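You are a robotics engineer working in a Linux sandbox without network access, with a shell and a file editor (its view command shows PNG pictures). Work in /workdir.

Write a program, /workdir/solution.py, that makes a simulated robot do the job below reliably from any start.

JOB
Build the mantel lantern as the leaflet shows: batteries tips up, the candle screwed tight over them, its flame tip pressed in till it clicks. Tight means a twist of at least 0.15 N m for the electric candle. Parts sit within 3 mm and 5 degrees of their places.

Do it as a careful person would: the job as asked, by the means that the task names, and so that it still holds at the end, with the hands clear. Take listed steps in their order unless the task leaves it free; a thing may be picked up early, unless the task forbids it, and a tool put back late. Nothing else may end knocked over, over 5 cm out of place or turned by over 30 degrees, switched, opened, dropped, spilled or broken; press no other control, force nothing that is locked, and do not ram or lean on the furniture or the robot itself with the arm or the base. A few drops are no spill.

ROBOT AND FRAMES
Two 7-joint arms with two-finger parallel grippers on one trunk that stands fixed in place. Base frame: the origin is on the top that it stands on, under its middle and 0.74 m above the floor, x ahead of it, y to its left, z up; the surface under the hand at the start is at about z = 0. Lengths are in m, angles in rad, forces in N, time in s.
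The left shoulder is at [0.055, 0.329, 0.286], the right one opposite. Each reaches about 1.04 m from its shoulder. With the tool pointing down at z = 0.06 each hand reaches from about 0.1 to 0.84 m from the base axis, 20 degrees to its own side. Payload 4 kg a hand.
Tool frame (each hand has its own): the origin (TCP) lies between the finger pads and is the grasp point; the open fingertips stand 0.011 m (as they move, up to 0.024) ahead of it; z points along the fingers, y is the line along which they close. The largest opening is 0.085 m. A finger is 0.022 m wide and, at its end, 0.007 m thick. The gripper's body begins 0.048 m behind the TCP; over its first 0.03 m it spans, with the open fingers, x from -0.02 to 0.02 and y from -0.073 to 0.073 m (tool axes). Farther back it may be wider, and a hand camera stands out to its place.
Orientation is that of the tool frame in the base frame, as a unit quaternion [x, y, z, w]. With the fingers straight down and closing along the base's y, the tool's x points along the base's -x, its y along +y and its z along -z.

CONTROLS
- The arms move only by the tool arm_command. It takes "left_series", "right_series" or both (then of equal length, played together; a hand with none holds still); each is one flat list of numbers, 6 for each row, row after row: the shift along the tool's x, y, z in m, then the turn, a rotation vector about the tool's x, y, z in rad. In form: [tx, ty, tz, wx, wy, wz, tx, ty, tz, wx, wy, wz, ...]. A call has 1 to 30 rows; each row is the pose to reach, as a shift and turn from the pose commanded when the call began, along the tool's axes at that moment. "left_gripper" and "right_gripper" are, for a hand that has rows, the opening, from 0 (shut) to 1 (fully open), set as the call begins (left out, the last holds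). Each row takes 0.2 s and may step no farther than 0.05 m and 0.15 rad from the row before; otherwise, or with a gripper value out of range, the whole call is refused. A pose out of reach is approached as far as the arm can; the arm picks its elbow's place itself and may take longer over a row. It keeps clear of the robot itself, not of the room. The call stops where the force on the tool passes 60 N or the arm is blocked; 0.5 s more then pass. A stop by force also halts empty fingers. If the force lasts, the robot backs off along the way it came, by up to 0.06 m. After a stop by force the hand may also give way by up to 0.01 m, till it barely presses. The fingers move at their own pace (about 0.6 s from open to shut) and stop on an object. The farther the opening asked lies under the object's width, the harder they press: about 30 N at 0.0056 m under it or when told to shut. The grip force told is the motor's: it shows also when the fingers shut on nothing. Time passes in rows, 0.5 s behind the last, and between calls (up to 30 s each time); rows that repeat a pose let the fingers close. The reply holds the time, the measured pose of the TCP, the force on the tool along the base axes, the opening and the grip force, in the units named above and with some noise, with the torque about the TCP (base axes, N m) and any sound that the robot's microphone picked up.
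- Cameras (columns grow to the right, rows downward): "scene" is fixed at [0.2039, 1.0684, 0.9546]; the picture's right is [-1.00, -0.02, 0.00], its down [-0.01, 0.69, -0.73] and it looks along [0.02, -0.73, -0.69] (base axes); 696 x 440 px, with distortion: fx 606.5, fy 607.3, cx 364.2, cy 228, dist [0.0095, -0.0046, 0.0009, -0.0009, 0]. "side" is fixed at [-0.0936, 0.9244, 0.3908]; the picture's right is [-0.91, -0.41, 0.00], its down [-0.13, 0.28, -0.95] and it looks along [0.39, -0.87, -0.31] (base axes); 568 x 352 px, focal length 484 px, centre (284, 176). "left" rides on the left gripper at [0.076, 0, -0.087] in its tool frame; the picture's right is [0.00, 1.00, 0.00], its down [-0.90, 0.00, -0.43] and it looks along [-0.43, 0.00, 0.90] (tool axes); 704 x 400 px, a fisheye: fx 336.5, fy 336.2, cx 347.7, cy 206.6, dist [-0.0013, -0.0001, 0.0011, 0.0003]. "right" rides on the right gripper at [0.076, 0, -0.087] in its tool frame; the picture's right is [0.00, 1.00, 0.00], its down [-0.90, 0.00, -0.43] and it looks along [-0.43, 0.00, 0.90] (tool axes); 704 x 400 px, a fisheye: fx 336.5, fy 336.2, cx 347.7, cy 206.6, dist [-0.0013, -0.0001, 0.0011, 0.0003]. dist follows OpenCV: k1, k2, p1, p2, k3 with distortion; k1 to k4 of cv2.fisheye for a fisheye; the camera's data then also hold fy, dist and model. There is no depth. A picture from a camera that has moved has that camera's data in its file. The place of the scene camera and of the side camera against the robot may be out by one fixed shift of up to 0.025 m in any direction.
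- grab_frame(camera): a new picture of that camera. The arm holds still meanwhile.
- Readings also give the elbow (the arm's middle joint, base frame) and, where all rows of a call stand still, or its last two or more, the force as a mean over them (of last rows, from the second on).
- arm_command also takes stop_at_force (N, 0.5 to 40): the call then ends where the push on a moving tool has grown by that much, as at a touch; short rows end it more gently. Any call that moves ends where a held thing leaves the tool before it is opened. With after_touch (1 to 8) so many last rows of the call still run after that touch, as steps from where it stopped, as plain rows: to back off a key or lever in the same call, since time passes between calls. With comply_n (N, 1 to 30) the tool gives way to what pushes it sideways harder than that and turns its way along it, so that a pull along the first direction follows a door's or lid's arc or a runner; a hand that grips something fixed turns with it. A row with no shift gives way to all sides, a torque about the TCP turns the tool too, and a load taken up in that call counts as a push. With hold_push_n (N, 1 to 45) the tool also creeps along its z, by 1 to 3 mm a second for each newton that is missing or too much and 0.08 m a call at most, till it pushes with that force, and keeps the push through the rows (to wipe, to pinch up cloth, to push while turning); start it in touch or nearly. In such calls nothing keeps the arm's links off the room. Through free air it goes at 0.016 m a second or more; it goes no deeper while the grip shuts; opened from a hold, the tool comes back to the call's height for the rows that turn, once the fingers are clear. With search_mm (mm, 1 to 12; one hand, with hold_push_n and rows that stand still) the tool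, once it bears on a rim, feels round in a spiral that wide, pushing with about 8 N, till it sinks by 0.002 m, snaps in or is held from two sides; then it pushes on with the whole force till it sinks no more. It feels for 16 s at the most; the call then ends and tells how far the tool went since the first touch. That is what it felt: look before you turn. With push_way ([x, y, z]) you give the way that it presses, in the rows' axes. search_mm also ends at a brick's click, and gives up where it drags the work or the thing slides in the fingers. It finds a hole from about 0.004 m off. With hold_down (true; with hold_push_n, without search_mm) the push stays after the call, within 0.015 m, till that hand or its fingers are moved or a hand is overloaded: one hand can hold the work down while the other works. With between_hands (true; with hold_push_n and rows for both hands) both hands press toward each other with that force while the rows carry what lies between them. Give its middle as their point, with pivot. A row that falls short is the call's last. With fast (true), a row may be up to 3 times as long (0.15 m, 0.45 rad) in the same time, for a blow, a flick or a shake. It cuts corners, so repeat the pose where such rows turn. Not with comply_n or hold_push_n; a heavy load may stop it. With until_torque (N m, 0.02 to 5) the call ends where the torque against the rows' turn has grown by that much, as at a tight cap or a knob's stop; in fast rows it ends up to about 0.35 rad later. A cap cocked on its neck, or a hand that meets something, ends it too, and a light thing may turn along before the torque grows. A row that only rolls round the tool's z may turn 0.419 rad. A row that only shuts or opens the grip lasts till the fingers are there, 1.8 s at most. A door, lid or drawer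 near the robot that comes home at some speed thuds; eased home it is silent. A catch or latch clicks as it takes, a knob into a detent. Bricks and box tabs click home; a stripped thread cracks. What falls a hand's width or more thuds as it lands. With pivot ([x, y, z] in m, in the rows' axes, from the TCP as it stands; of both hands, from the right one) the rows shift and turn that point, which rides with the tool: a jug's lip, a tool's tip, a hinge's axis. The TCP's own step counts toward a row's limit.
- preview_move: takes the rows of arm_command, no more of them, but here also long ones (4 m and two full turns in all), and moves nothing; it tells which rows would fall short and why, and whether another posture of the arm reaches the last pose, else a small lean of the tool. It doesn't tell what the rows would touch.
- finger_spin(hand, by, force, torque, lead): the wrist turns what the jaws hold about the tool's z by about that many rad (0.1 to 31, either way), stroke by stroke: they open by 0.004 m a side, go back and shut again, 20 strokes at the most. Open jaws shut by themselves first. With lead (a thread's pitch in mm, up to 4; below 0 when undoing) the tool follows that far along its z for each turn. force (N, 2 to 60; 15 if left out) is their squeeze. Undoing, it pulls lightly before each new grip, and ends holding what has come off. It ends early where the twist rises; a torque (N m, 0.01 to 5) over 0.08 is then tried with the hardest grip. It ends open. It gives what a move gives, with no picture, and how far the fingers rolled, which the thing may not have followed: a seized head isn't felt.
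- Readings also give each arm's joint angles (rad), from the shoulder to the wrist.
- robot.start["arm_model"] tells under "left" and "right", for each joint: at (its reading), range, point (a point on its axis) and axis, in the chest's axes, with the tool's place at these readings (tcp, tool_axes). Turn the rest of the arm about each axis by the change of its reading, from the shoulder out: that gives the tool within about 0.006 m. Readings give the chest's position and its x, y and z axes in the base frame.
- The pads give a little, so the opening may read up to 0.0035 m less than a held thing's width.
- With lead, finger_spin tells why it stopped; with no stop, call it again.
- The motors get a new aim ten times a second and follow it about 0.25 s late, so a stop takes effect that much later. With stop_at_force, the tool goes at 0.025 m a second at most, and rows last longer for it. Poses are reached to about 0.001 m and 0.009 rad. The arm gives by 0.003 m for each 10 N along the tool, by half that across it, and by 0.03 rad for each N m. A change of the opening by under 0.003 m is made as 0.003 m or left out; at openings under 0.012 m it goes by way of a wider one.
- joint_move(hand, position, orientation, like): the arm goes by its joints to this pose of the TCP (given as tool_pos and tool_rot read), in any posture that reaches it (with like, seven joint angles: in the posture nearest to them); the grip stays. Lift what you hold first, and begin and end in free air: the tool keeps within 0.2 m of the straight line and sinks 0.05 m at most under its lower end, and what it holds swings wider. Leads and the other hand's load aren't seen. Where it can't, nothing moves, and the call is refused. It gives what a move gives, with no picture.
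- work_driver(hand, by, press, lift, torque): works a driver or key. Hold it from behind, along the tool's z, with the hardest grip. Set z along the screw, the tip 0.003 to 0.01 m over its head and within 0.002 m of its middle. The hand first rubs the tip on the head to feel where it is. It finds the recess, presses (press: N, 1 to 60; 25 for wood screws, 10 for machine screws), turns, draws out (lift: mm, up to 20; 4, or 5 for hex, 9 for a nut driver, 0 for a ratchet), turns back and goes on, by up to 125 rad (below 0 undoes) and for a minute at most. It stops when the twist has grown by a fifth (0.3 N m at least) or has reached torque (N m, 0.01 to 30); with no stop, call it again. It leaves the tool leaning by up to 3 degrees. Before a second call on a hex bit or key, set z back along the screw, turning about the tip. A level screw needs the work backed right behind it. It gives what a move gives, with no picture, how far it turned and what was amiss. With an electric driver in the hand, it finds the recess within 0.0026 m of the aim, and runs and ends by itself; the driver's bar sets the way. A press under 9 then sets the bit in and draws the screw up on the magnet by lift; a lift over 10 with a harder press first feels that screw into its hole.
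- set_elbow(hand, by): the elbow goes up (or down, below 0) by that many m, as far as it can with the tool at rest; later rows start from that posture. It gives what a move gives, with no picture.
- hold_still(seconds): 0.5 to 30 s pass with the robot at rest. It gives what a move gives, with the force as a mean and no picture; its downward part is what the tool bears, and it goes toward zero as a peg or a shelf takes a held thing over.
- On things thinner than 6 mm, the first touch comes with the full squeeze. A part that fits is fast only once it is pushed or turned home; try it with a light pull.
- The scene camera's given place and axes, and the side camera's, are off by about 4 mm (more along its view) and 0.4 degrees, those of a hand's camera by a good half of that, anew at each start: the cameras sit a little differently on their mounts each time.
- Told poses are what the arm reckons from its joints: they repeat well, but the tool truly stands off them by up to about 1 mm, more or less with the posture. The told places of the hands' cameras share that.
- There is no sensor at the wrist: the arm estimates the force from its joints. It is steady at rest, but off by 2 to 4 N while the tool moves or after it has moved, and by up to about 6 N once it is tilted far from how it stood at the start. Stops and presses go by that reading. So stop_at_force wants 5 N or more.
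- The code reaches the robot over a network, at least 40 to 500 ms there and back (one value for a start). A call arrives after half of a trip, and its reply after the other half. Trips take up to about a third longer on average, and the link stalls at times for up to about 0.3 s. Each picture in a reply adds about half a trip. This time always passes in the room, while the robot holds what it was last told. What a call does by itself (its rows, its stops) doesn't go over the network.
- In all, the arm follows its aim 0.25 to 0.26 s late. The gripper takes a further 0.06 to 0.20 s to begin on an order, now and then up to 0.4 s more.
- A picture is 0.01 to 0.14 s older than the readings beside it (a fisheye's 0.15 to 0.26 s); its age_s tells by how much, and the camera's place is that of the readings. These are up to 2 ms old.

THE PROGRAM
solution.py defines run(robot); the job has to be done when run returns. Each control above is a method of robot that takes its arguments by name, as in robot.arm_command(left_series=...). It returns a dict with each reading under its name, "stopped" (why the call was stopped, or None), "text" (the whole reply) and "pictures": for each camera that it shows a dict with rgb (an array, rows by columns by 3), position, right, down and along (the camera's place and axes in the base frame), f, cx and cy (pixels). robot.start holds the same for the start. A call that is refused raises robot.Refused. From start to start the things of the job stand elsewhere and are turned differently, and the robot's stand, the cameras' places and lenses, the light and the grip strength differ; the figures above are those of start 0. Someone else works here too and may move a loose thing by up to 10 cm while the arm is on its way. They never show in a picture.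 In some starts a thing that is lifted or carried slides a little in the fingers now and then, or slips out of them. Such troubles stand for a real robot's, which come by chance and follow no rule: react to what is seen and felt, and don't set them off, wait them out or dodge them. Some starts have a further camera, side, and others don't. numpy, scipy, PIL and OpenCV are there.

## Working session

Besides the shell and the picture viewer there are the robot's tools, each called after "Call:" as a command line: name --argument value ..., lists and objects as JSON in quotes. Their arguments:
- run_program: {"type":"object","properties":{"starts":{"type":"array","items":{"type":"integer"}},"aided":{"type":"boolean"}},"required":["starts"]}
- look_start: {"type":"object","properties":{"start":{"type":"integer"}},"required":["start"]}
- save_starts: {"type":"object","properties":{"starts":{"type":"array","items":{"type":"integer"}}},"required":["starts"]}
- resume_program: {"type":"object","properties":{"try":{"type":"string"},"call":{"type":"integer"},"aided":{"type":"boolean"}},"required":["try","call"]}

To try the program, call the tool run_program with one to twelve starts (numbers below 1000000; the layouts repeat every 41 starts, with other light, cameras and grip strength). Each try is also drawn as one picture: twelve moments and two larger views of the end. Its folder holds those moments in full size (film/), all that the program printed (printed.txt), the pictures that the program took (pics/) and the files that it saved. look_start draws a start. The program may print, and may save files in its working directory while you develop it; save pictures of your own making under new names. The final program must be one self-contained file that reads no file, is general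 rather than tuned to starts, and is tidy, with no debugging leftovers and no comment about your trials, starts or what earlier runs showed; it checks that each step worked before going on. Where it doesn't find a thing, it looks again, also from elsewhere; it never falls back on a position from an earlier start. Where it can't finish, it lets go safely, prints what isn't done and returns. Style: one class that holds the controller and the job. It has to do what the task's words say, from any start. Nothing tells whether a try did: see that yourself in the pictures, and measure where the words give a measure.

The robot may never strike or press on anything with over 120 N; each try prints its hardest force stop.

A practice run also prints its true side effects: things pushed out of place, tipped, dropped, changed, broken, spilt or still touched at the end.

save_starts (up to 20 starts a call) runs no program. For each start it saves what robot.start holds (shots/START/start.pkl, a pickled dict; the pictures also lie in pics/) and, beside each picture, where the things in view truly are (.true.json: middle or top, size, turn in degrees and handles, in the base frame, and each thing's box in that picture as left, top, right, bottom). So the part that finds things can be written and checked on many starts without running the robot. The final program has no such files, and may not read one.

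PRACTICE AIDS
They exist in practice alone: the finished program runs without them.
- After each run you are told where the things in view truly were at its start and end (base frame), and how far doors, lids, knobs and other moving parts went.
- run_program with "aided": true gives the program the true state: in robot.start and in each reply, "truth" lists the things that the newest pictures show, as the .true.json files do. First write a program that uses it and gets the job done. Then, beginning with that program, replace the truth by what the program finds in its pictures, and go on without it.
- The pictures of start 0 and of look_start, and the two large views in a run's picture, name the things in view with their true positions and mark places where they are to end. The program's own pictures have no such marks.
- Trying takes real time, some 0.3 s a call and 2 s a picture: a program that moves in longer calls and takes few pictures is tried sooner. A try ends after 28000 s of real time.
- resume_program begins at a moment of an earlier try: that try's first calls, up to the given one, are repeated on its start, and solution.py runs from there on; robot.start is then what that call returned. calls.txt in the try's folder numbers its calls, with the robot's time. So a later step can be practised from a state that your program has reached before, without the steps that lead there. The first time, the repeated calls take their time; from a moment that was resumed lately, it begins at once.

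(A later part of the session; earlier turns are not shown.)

```bash
cd /workdir; mkdir -p v; python3 -c "
import cv2,numpy as np
for k in range(2):
    ims=[cv2.imread(f'shots/{i}/pics/000_scene.png') for i in range(k*9,k*9+9)]
    print([im.shape for im in ims])
    ims=[cv2.resize(im,(696,440)) for im in ims]
    cv2.imwrite(f'v/m{k}.png',np.vstack([np.hstack(ims[j*3:j*3+3]) for j in range(3)]))
"
```

```text
[(440, 696, 3), (440, 696, 3), (440, 696, 3), (440, 696, 3), (440, 696, 3), (440, 696, 3), (440, 696, 3), (440, 696, 3), (440, 696, 3)]
[(440, 696, 3), (440, 696, 3), (440, 696, 3), (440, 696, 3), (440, 696, 3), (440, 696, 3), (440, 696, 3), (440, 696, 3), (440, 696, 3)]
```

View /workdir/v/m0.png

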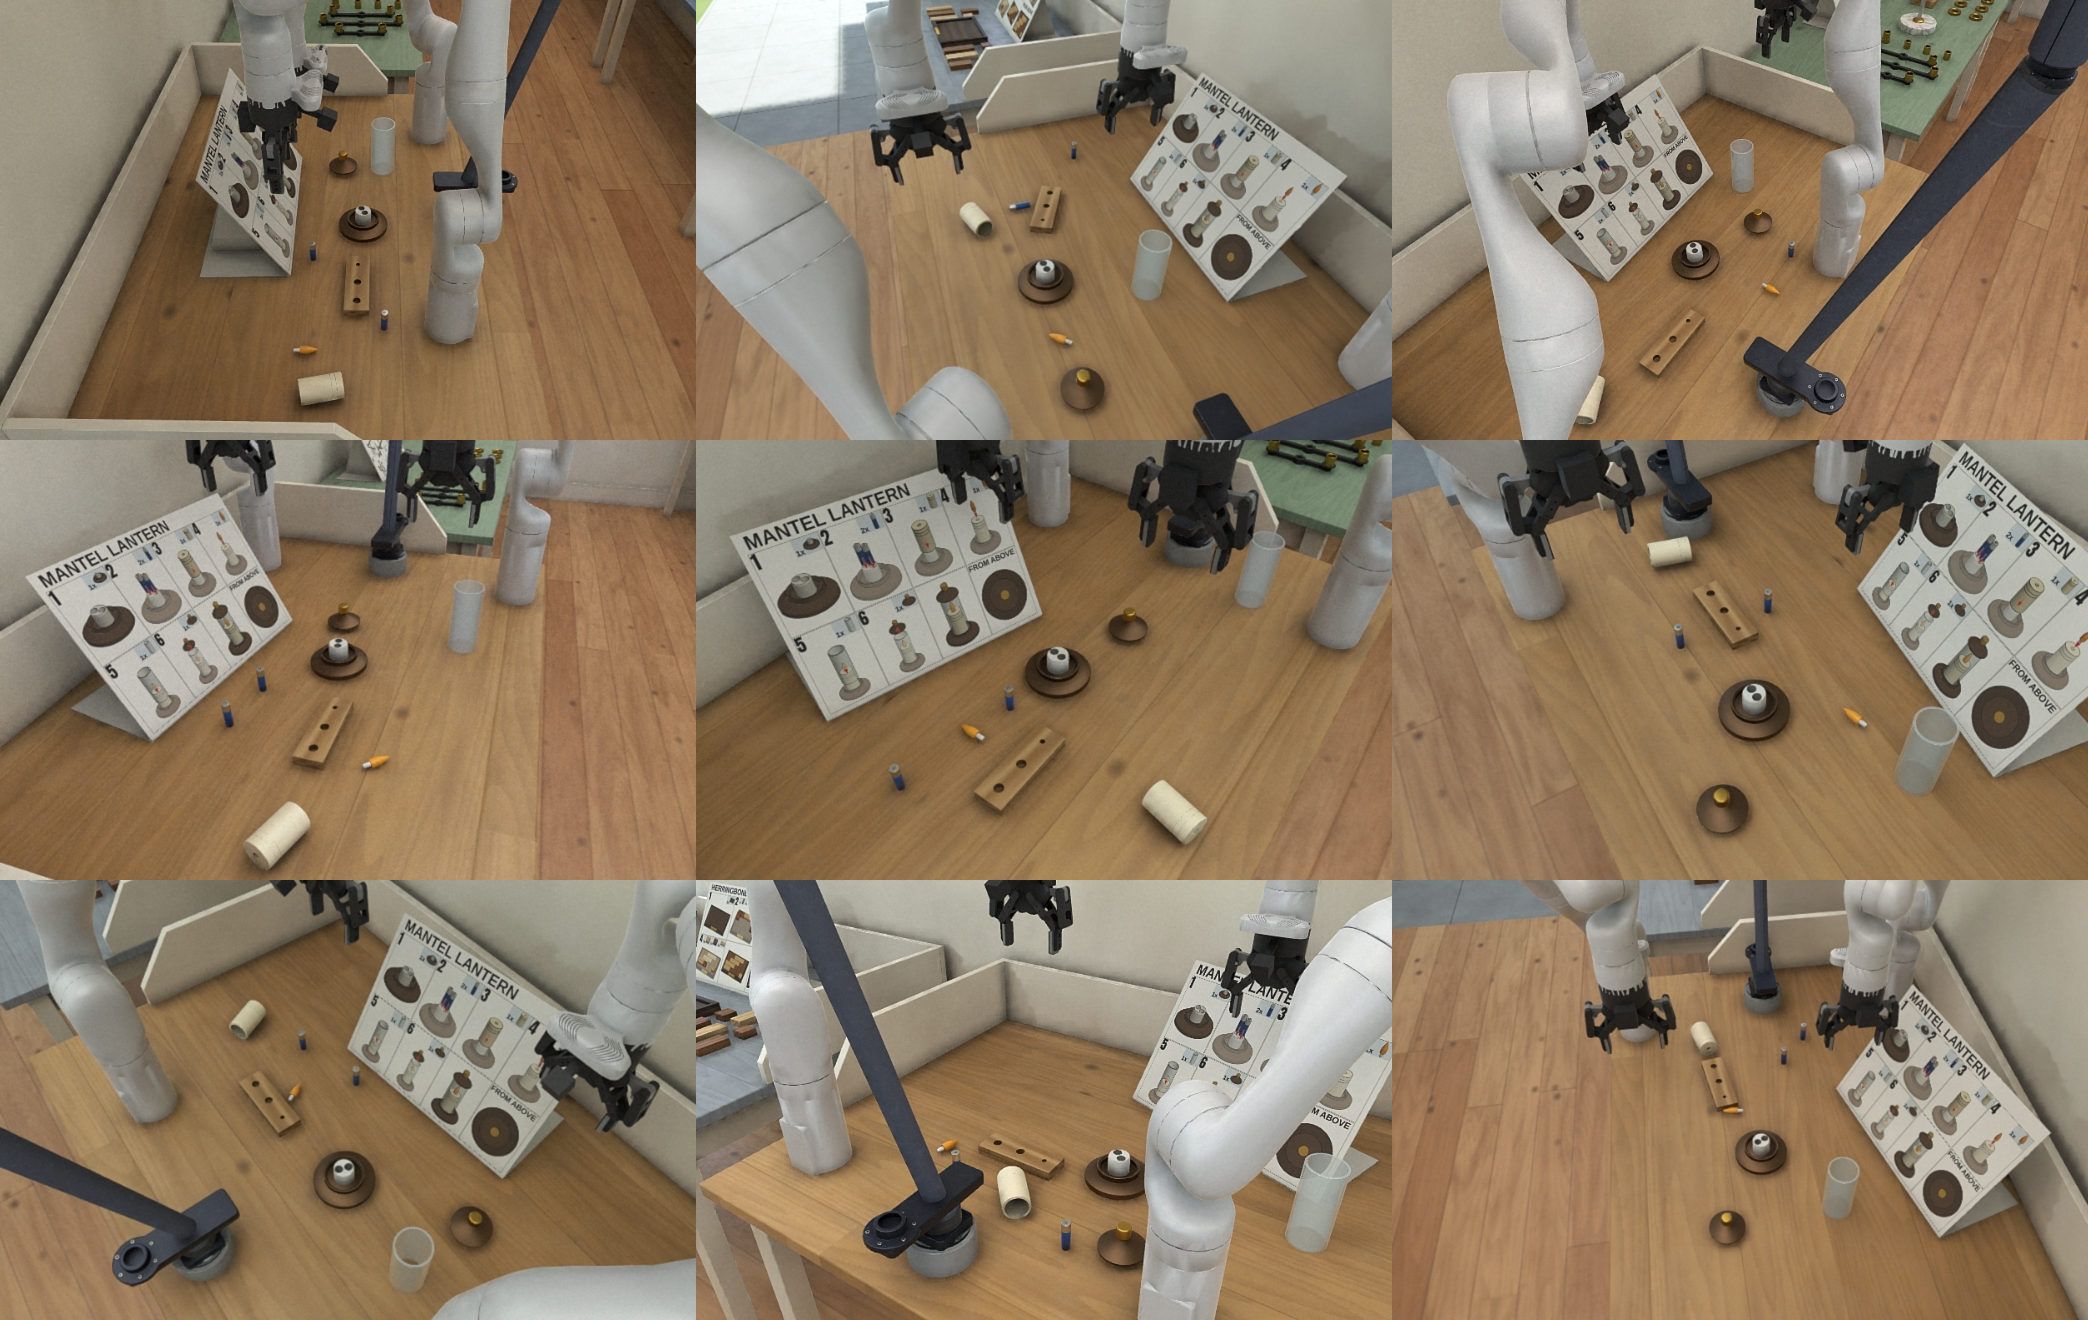

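```bash
cd /workdir; python3 -c "
import cv2,numpy as np
im=cv2.imread('shots/4/pics/000_scene.png')
cv2.imwrite('v/a.png',cv2.resize(im[20:390,20:520],None,fx=3,fy=3,interpolation=cv2.INTER_CUBIC))
import glob,json
for i in range(0,30,3):
    print(i,[ (c,json.load(open(f'shots/{i}/pics/000_{c}.json'))['f'], cv2.imread(f'shots/{i}/pics/000_{c}.png').shape[:2]) for c in ['scene','side','left','right']], json.load(open(f'shots/{i}/pics/000_scene.json'))['position'],json.load(open(f'shots/{i}/pics/000_side.json'))['position'])
"
```

```text
0 [('scene', 606.5, (440, 696)), ('side', 483.6, (352, 568)), ('left', 336.5, (400, 704)), ('right', 336.5, (400, 704))] [0.2039, 1.0684, 0.9546] [-0.0936, 0.9244, 0.3908]
3 [('scene', 503.5, (440, 696)), ('side', 483.6, (352, 568)), ('left', 336.5, (400, 704)), ('right', 336.5, (400, 704))] [1.203, 0.3002, 0.5995] [1.8464, 0.7522, 0.731]
6 [('scene', 516.7, (440, 696)), ('side', 483.6, (352, 568)), ('left', 336.5, (400, 704)), ('right', 336.5, (400, 704))] [0.0267, -0.3827, 0.8578] [-0.0103, -1.0493, 0.4967]
9 [('scene', 606.5, (440, 696)), ('side', 483.6, (352, 568)), ('left', 336.5, (400, 704)), ('right', 336.5, (400, 704))] [1.0514, -0.0605, 0.7699] [1.5856, -0.3214, 0.3874]
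12 [('scene', 571.5, (440, 696)), ('side', 483.6, (352, 568)), ('left', 336.5, (400, 704)), ('right', 336.5, (400, 704))] [-0.245, -0.3092, 0.856] [-1.0806, -0.9575, 0.4125]
15 [('scene', 573.2, (440, 696)), ('side', 483.6, (352, 568)), ('left', 336.5, (400, 704)), ('right', 336.5, (400, 704))] [0.0324, -0.3666, 0.794] [1.2325, -0.4362, 0.4003]
18 [('scene', 606.5, (440, 696)), ('side', 483.6, (352, 568)), ('left', 336.5, (400, 704)), ('right', 336.5, (400, 704))] [1.0922, 0.4865, 0.614] [-0.1912, 0.355, 0.4896]
21 [('scene', 606.5, (440, 696)), ('side', 483.6, (352, 568)), ('left', 336.5, (400, 704)), ('right', 336.5, (400, 704))] [1.0677, 0.468, 0.6915] [1.6273, 0.3771, 0.5115]
24 [('scene', 540.1, (440, 696)), ('side', 483.6, (352, 568)), ('left', 336.5, (400, 704)), ('right', 336.5, (400, 704))] [1.116, -0.1793, 0.7071] [1.4876, -0.7161, 0.4048]
27 [('scene', 606.5, (440, 696)), ('side', 483.6, (352, 568)), ('left', 336.5, (400, 704)), ('right', 336.5, (400, 704))] [1.0847, -0.6021, 1.1083] [1.2296, -0.9597, 0.6233]
```

View /workdir/v/a.png

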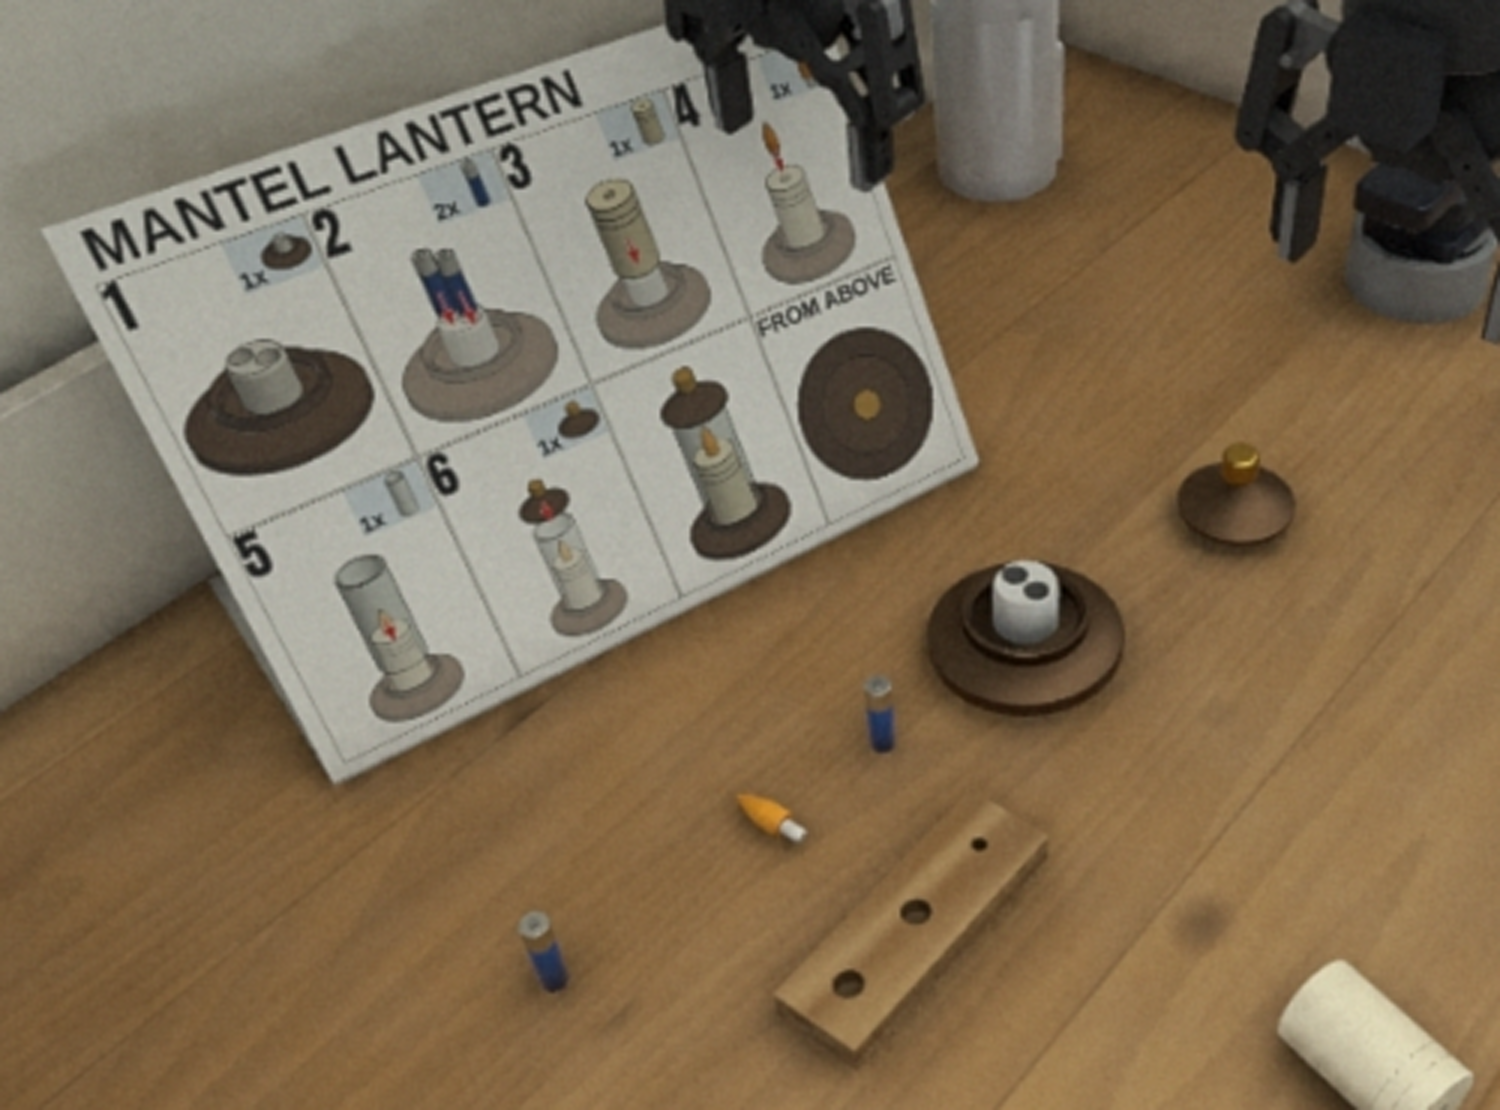

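```bash
cd /workdir; mkdir -p dev; cat > dev/base.py <<'E'
import numpy as np, math, pickle, time
from scipy.spatial.transform import Rotation as Rot
np.set_printoptions(precision=4,suppress=True)
CAM=np.array([0.076,0,-0.087])
def unit(v): v=np.asarray(v,float); return v/np.linalg.norm(v)
def frame(z,x):
    z=unit(z); x=np.asarray(x,float); x=unit(x-z*(x@z)); return np.column_stack([x,np.cross(z,x),z])
def down(yaw,tilt=0.):
    "yaw: azimuth of the tool's x (camera side); tilt>0 leans the hand's body away from camera side"
    h=np.array([math.cos(yaw),math.sin(yaw),0]); Z=np.array([0,0,1.])
    return frame(-Z*math.cos(tilt)+h*math.sin(tilt), h*math.cos(tilt)+Z*math.sin(tilt))
class B:
    def __init__(s,robot):
        s.r=robot; s.st=dict(robot.start); s.cmd={h:s.pose(h) for h in('left','right')}
        s.truth=robot.start.get('truth')
    def pose(s,h): return np.array(s.st[h+'_tool_pos']),Rot.from_quat(s.st[h+'_tool_rot']).as_matrix()
    def take(s,o):
        s.st.update(o); s.last=o
        return o
    def call(s,name,**k):
        o=s.take(getattr(s.r,name)(**k))
        if name not in('grab_frame','preview_move','arm_command') and 'hand' in k: s.cmd[k['hand']]=s.pose(k['hand'])
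        return o
    def move(s,h,p=None,R=None,grip=None,step=0.04,turn=0.14,hold=0,**k):
        p0,R0=s.cmd[h]
        p=p0 if p is None else np.asarray(p,float); R=R0 if R is None else R
        rv=Rot.from_matrix(R0.T@R).as_rotvec()
        n=max(1,int(math.ceil(max(np.linalg.norm(p-p0)/step,np.linalg.norm(rv)/turn))))
        way=[(p0+(p-p0)*i/n,R0@Rot.from_rotvec(rv*i/n).as_matrix()) for i in range(1,n+1)]
        way+=[way[-1]]*hold
        while way:
            part,way=way[:20],way[20:]
            p0,R0=s.cmd[h]
            rows=[float(v) for q,Q in part for v in(*(R0.T@(q-p0)),*Rot.from_matrix(R0.T@Q).as_rotvec())]
            a={h+'_series':rows}
            if grip is not None: a[h+'_gripper']=float(grip)
            o=s.take(s.r.arm_command(**a,**k))
            if o['stopped'] or k.get('hold_push_n') or k.get('comply_n'):
                s.cmd[h]=s.pose(h); 
                if o['stopped']: print('stopped',o['stopped']); return o
            else: s.cmd[h]=part[-1]
        return o
    def grip(s,h,w): return s.move(h,grip=min(1,max(0,w/0.085)))
    def jm(s,h,p,R,like=None):
        k={} if like is None else {'like':[float(v) for v in like]}
        return s.call('joint_move',hand=h,position=[float(v) for v in p],orientation=[float(v) for v in Rot.from_matrix(R).as_quat()],**k)
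    def pic(s,c): return s.take(s.r.grab_frame(camera=c))['pictures'][c]
    def aim(s,target,dist,R):
        "TCP place from which the camera sees target in its middle at dist"
        return np.asarray(target)-R@(CAM+dist*np.array([-0.4317,0,0.902]))
    def thing(s,n): return [t for t in s.truth if n in t['name']]
    def show(s,h,tag=''):
        p,R=s.pose(h); print(tag,'t',s.st['time'],h,p,'z',R[:,2],'F',s.st[h+'_force'],'T',s.st[h+'_torque'],'w',s.st[h+'_grip_width'],'g',s.st[h+'_grasp_force'],'q',s.st[h+'_joint angles'])
E
cat > dev/e1.py <<'E'
def run(robot):
    b=B(robot); h='left'
    print(robot.start.keys()); print(b.truth)
    t0=time.time()
    o=b.move(h,[0.45,0.1,0.3]); print(o.keys(),o['text'],list(o['pictures']),time.time()-t0)
    b.move('right',[0.35,-0.25,0.40])
    foot=np.array([0.448,-0.013,0.03])
    for tgt,d,yaw,tilt in [(foot,0.17,math.pi,0),(foot,0.17,math.pi,0.44),(foot,0.2,math.pi*0.75,-0.6),
        ([0.284,0.025,0.025],0.17,math.pi*0.5,0),([0.284,0.025,0.025],0.22,math.pi*0.5,-0.7),
        ([0.553,-0.031,0.03],0.16,math.pi*0.5,-0.5),([0.629,-0.043,0.007],0.17,math.pi*0.75,0.2),
        ([0.635,0.06,0.018],0.17,math.pi,0.2),([0.574,0.276,0.023],0.18,math.pi,0.3),([0.574,0.276,0.023],0.2,math.pi*0.92,-0.65),([0.574,0.276,0.023],0.2,math.pi*0.92,1.25)]:
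        R=down(yaw,tilt); p=b.aim(tgt,d,R); p[2]=max(p[2],0.07)
        c=b.cmd[h][0]
        b.move(h,[c[0],c[1],0.2]); b.move(h,[p[0],p[1],0.2],R); o=b.move(h,p,R); b.show(h)
        t0=time.time(); pic=b.pic(h); print(time.time()-t0, b.last['text'][-300:])
E
cat dev/base.py dev/e1.py > solution.py
```

```text
(no output)
```

Call:
run_program --starts '[4]' --aided true

```text
start 4: the program ran to its end; ended at 63 s after 46 calls; force stops 0; side effects: none; picture: runs/003_start4/film.png
truly, at the start (base frame, m): lantern foot middle [0.448, -0.013, 0.025], turned -99.0 degrees; battery middle [0.76, -0.063, 0.025], turned 175.0 degrees; battery middle [0.553, -0.031, 0.025], turned -61.0 degrees; frosted glass chimney middle [0.061, 0.168, 0.068], turned 24.0 degrees; lantern roof middle [0.284, 0.025, 0.025], turned -122.0 degrees; electric candle middle [0.574, 0.276, 0.023], turned -103.0 degrees; flame tip middle [0.629, -0.043, 0.007], turned -4.0 degrees; leaflet middle [0.52, -0.277, 0.133], turned 164.0 degrees; parts block middle [0.635, 0.06, 0.009], turned -180.0 degrees
truly, at the end (base frame, m): lantern foot middle [0.448, -0.013, 0.025], turned -99.0 degrees; battery middle [0.76, -0.063, 0.025], turned 175.0 degrees; battery middle [0.553, -0.031, 0.025], turned -61.0 degrees; frosted glass chimney middle [0.061, 0.168, 0.068], turned 24.0 degrees; lantern roof middle [0.284, 0.025, 0.025], turned -122.0 degrees; electric candle middle [0.574, 0.276, 0.023], turned -103.0 degrees; flame tip middle [0.629, -0.043, 0.007], turned -4.0 degrees; parts block middle [0.635, 0.06, 0.009], turned -180.0 degrees; leaflet middle [0.52, -0.277, 0.133], turned 164.0 degrees
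 0.0
right_joint angles: [-0.157, 0.365, -0.771, 1.688, 0.271, 1.199, 2.461]
right_elbow: [0.2031, -0.3599, 0.6799]
left joints allow a turn about the tool's z of: [1.396, -5.76]
chest position: [0.0, -0.0001, 0.2856]
chest axes: [[1.0, 0.0, 0.0], [0.0, 1.0, 0.0], [0.0, 0.0, 1.0]] [] 0.9286231994628906
 t 7.5 left [ 0.4511 -0.0131  0.096 ] z [ 0.     0.002 -1.   ] F [-0.2, -0.2, 0.3] T [0.21, -0.09, 0.07] w 0.0851 g 0.1 q [0.269, 0.885, -0.824, 1.515, 0.71, 1.059, 1.874]
0.7994179725646973 taken
 t 12.7 left [ 0.4789 -0.0129  0.0893] z [-0.429  -0.0009 -0.9033] F [-0.2, 0.6, 0.0] T [-0.09, 0.02, -0.1] w 0.0851 g 0.2 q [0.255, 1.194, -0.883, 0.935, 0.48, 1.576, 2.231]
0.7739067077636719 taken
 t 19.9 left [0.4049 0.0306 0.1014] z [ 0.4016 -0.3983 -0.8247] F [0.0, -0.7, -1.2] T [0.11, -0.15, -0.27] w 0.0851 g 0.0 q [0.031, 0.688, -0.894, 2.356, 2.227, 0.553, 1.141]
0.867018461227417 taken
 t 25.5 left [0.2843 0.0229 0.0913] z [ 0.0014  0.0014 -1.    ] F [-0.3, 0.4, -0.6] T [-0.06, -0.17, -0.09] w 0.0851 g 0.0 q [0.164, 0.962, -1.311, 2.004, 1.072, 1.126, 2.747]
0.7021560668945312 taken
 t 30.5 left [0.2863 0.1114 0.0991] z [-0.0013 -0.6445 -0.7646] F [-0.7, -0.7, -0.9] T [0.05, -0.06, -0.11] w 0.0851 g 0.0 q [-0.742, 1.26, -1.501, 2.536, 1.667, 0.599, 2.808]
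0.9228343963623047 taken
 t 35.0 left [0.446  0.0386 0.1935] z [ 0.0032 -0.5427 -0.8399] F [1.8, -1.2, -0.8] T [0.14, 0.04, -0.24] w 0.0851 g 0.1 q [-0.038, 1.829, -2.576, 1.88, 1.644, 2.025, 3.056]
0.7624382972717285 taken
 t 40.2 left [ 0.5331 -0.0059  0.1848] z [-0.146   0.0645 -0.9872] F [-0.1, 0.7, 0.1] T [-0.16, -0.02, -0.09] w 0.0851 g 0.2 q [0.23, 1.161, -1.326, 0.887, 1.004, 1.777, 2.824]
0.8051867485046387 taken
 t 46.0 left [0.5431 0.108  0.1871] z [-0.1991 -0.0752 -0.9771] F [0.4, -0.4, 0.2] T [0.0, -0.05, -0.06] w 0.0851 g 0.1 q [-0.136, 1.091, -1.33, 1.15, 0.829, 1.618, 2.187]
0.8068716526031494 taken
 t 51.8 left [0.4856 0.3235 0.1829] z [-0.2965 -0.0765 -0.952 ] F [0.5, 0.2, 0.5] T [-0.09, 0.09, -0.08] w 0.0851 g 0.0 q [-0.648, 1.077, -1.426, 1.435, 0.801, 1.681, 2.405]
0.7629165649414062 taken
 t 57.1 left [0.4019 0.3405 0.1971] z [ 0.5868 -0.2068 -0.7829] F [0.8, -1.2, -0.3] T [0.33, -0.05, -0.17] w 0.0851 g 0.1 q [-1.508, 0.887, -1.873, 2.534, 1.553, 0.716, 1.976]
0.8517591953277588 taken
 t 62.8 left [0.5743 0.2982 0.2086] z [-0.4904  0.0543 -0.8698] F [-0.1, 1.1, 0.4] T [-0.23, -0.07, 0.06] w 0.0851 g 0.1 q [-0.127, 1.098, -0.785, 0.656, 0.565, 2.049, 3.065]
0.7811553478240967 taken
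```

```bash
cd /workdir; cd runs/003_start4; ls . pics; head -c 3500 printed.txt | tail -c 2200; echo; head -c 1500 calls.txt; cd ../..
cat > dev/mont.py <<'E'
import sys,cv2,numpy as np
def mont(files,out,cols=2,scale=1):
    ims=[cv2.imread(f) if isinstance(f,str) else f for f in files]
    H=max(i.shape[0] for i in ims); W=max(i.shape[1] for i in ims)
    o=np.zeros((H*((len(ims)+cols-1)//cols),W*cols,3),np.uint8)
    for k,i in enumerate(ims): o[k//cols*H:k//cols*H+i.shape[0],k%cols*W:k%cols*W+i.shape[1]]=i
    if scale!=1:o=cv2.resize(o,None,fx=scale,fy=scale,interpolation=cv2.INTER_CUBIC if scale>1 else cv2.INTER_AREA)
    cv2.imwrite(out,o)
if __name__=='__main__': mont(sys.argv[4:],sys.argv[1],int(sys.argv[2]),float(sys.argv[3]))
E
python3 dev/mont.py v/a.png 3 0.9 $(ls runs/003_start4/pics/*left.png | tail -11)
```

```text
.:
calls.txt
film
film.png
pics
printed.txt
solution.py

pics:
000_left.json
000_left.png
000_right.json
000_right.png
000_scene.json
000_scene.png
000_side.json
000_side.png
007_left.json
007_left.png
012_left.json
012_left.png
017_left.json
017_left.png
022_left.json
022_left.png
027_left.json
027_left.png
031_left.json
031_left.png
036_left.json
036_left.png
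041_left.json
041_left.png
046_left.json
046_left.png
051_left.json
051_left.png
056_left.json
056_left.png
'size': [0.014, 0.014, 0.045], 'yaw': -4.0, 'tilt': 91, 'foot_top_z': [-0.001, 0.016]}, {'name': 'leaflet', 'centre': [0.52, -0.277, 0.133], 'size': [0.42, 0.193, 0.265], 'yaw': 164.0, 'tilt': 0, 'foot_top_z': [0.0, 0.265]}, {'name': 'parts block', 'centre': [0.635, 0.06, 0.009], 'size': [0.15, 0.05, 0.018], 'yaw': -180.0, 'tilt': 0, 'foot_top_z': [0.0, 0.018]}]
dict_keys(['stopped', 'text', 'time', 'left_tool_pos', 'left_tool_rot', 'left_force', 'left_torque', 'left_grip_width', 'left_grasp_force', 'left_joint angles', 'left_elbow', 'right_tool_pos', 'right_tool_rot', 'right_force', 'right_torque', 'right_grip_width', 'right_grasp_force', 'right_joint angles', 'right_elbow', "left joints allow a turn about the tool's z of", 'chest position', 'chest axes', 'truth', 'pictures']) time: 1.7
left_tool_pos: [0.4503, 0.1006, 0.3008]
left_tool_rot: [-0.001, 1.0, 0.0, 0.0]
left_force: [0.8, 0.4, -0.6]
left_torque: [0.09, -0.04, -0.08]
left_grip_width: 0.0851
left_grasp_force: 0.0
left_joint angles: [-0.096, 0.555, -1.059, 1.417, 0.482, 1.445, 2.183]
left_elbow: [0.2752, 0.3589, 0.646]
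right_tool_pos: [0.4273, -0.1703, 0.2585]
right_tool_rot: [0.0, 1.0, 0.0, 0.0]
right_force: [0.1, 0.0, 0.0]
right_torque: [-0.01, 0.01, 0.0]
right_grip_width: 0.0851
right_grasp_force: 0.0
right_joint angles: [-0.157, 0.365, -0.771, 1.688, 0.271, 1.199, 2.461]
right_elbow: [0.2031, -0.3599, 0.6799]
left joints allow a turn about the tool's z of: [1.396, -5.76]
chest position: [0.0, -0.0001, 0.2856]
chest axes: [[1.0, 0.0, 0.0], [0.0, 1.0, 0.0], [0.0, 0.0, 1.0]] [] 0.9286231994628906
 t 7.5 left [ 0.4511 -0.0131  0.096 ] z [ 0.     0.002 -1.   ] F [-0.2, -0.2, 0.3] T [0.21, -0.09, 0.07] w 0.0851 g 0.1 q [0.269, 0.885, -0.824, 1.515, 0.71, 1.059, 1.874]
0.7994179725646973 taken
 t 12.7 left [ 0.4789 -0.0129  0.0893] z [-0.429  -0.0009 -0.9033] F [-0.2, 0.6, 0.0] T [-0.09, 0.02, -0.1] w 0.0851 g 0.2 q [0.255, 1.194, -0.883, 0.935, 0.48, 1.576, 2.231]
0.7739067077636719 taken
 t 19.9 left [0.4049 0.0306 0.1014] z [ 0.4016 -0.3983 -0.8247] F [0.0, -0.7, -1.2] T [0.11, -0.15, -0.27] w 0.0851 g 0.0 q [0.031, 0.688, -0.894, 2.356, 2.227, 0.553, 1.141]
0.867018461227417 taken
 t 25.5 left [0.2843 0
1 1.7 s arm_command
2 3.3 s arm_command
3 5.2 s arm_command
4 6.3 s arm_command
5 7.5 s arm_command
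6 7.5 s grab_frame
7 9.5 s arm_command
8 10.8 s arm_command
9 12.7 s arm_command
10 12.8 s grab_frame
11 14.7 s arm_command
12 17.4 s arm_command
13 19.9 s arm_command
14 20.0 s grab_frame
15 22.0 s arm_command
16 24.2 s arm_command
17 25.5 s arm_command
18 25.6 s grab_frame
19 26.9 s arm_command
20 28.6 s arm_command
21 30.5 s arm_command
22 30.6 s grab_frame
23 32.0 s arm_command
24 34.3 s arm_command
25 35.0 s arm_command
26 35.1 s grab_frame
27 36.4 s arm_command
28 38.8 s arm_command
29 40.2 s arm_command
30 40.2 s grab_frame
31 42.3 s arm_command
32 44.1 s arm_command
33 46.0 s arm_command
34 46.0 s grab_frame
35 48.0 s arm_command
36 50.5 s arm_command
37 51.8 s arm_command
38 51.9 s grab_frame
39 53.8 s arm_command
40 55.9 s arm_command
41 57.1 s arm_command
42 57.2 s grab_frame
43 58.4 s arm_command
44 61.3 s arm_command
45 62.8 s arm_command
46 62.8 s grab_frame
```

View /workdir/v/a.png

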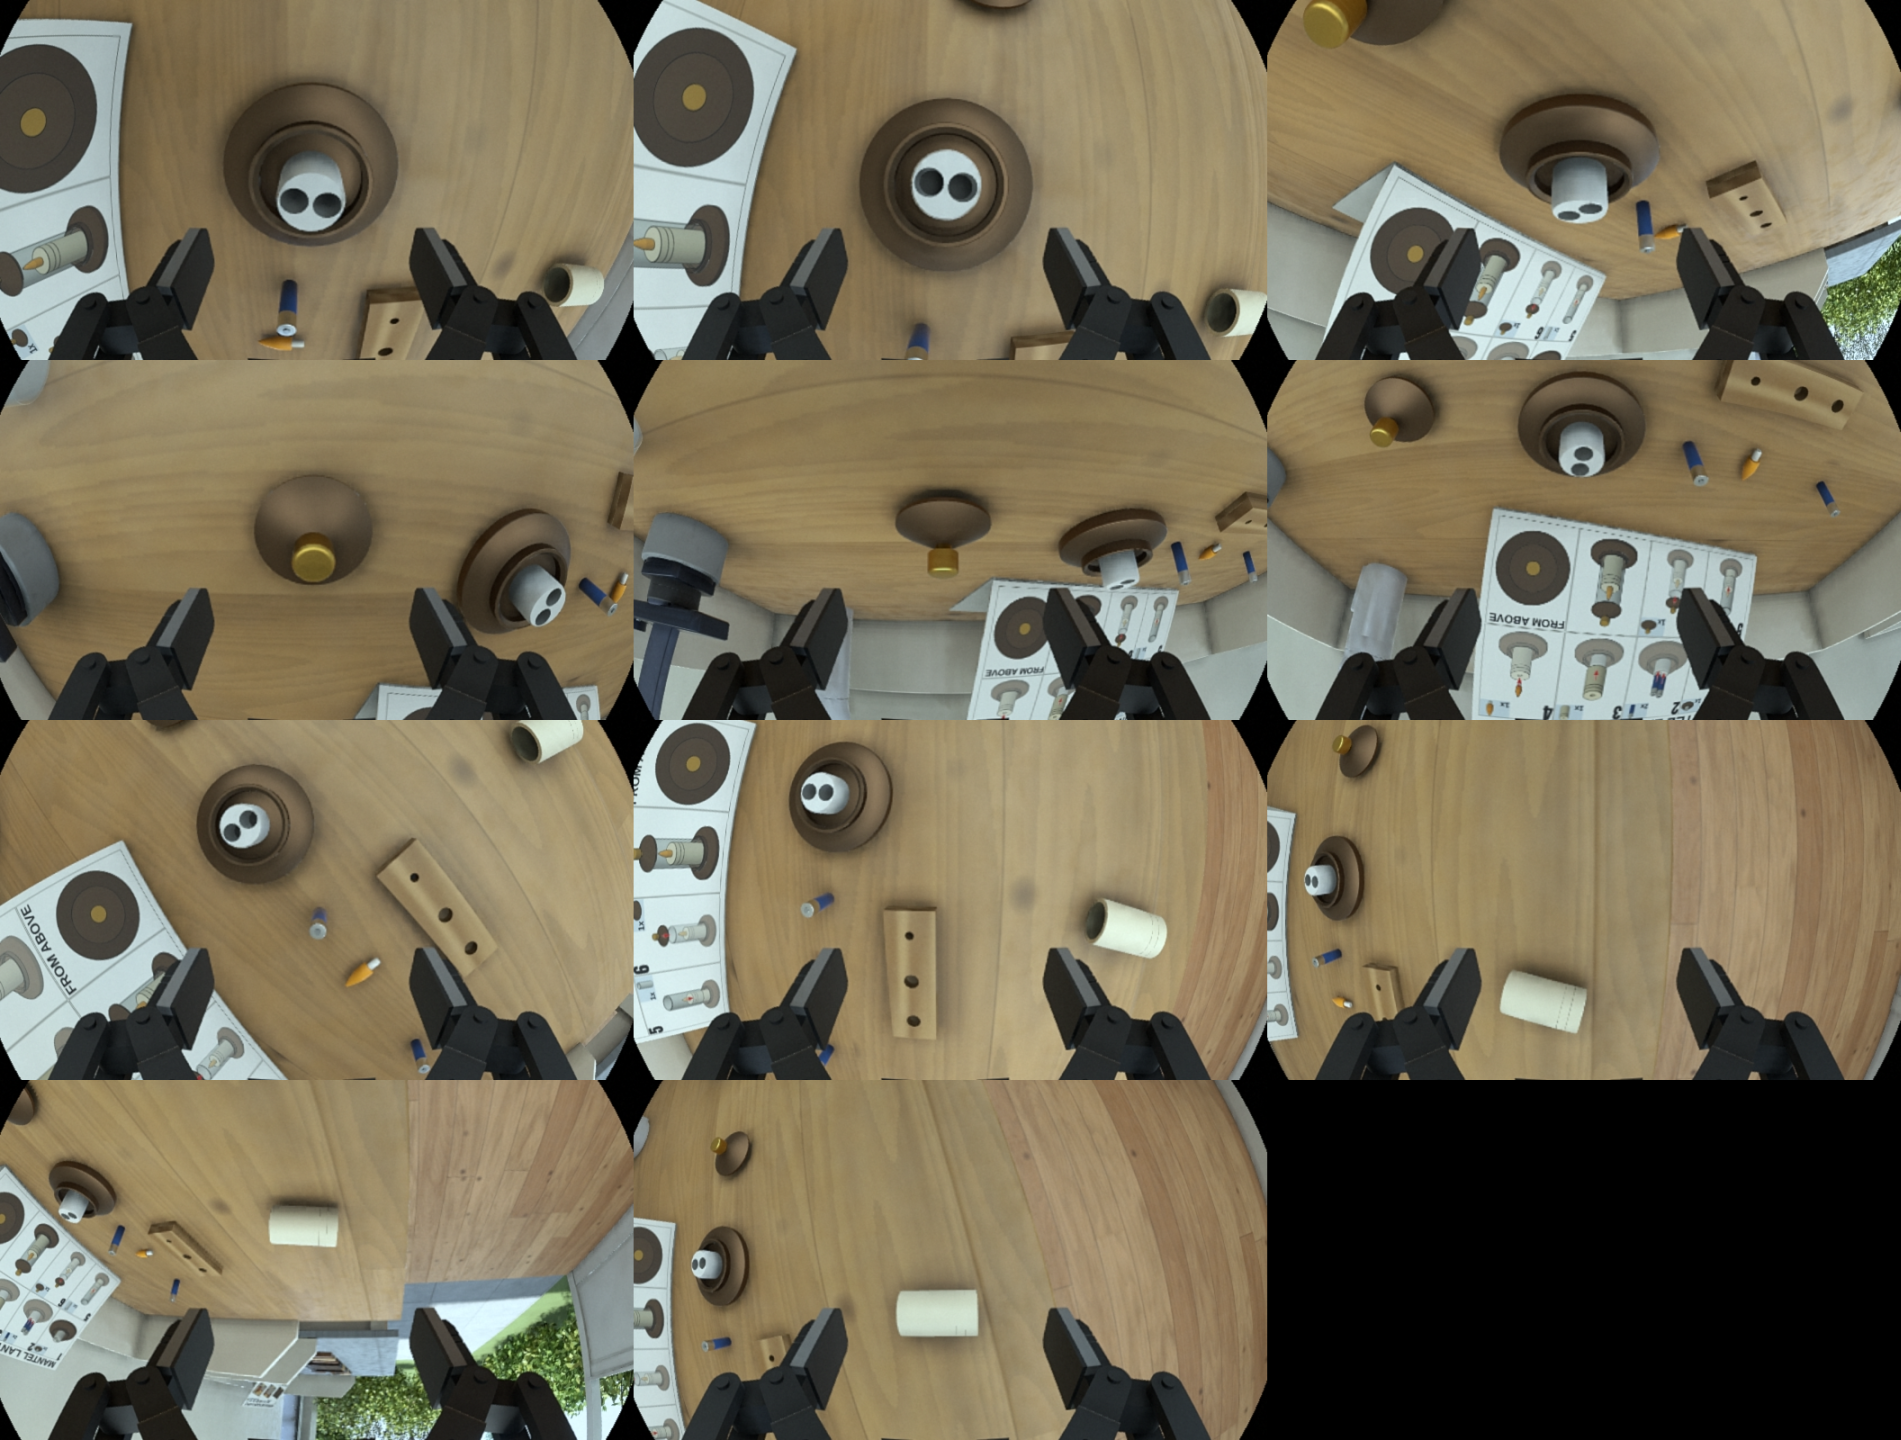

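```bash
cd /workdir; python3 -c "
import cv2,sys; sys.path.insert(0,'dev')
from mont import mont
P='runs/003_start4/pics/'
def c(n,x,y,w=110,s=3): 
    im=cv2.imread(P+n+'_left.png'); return cv2.resize(im[max(0,y-w):y+w,max(0,x-w):x+w],None,fx=s,fy=s,interpolation=cv2.INTER_CUBIC)
mont([c('007',347,190),c('012',347,206),c('017',347,180),c('022',347,190),c('027',347,190),c('017',430,240,55,6)],'v/a.png',3)
"
```

```text
(no output)
```

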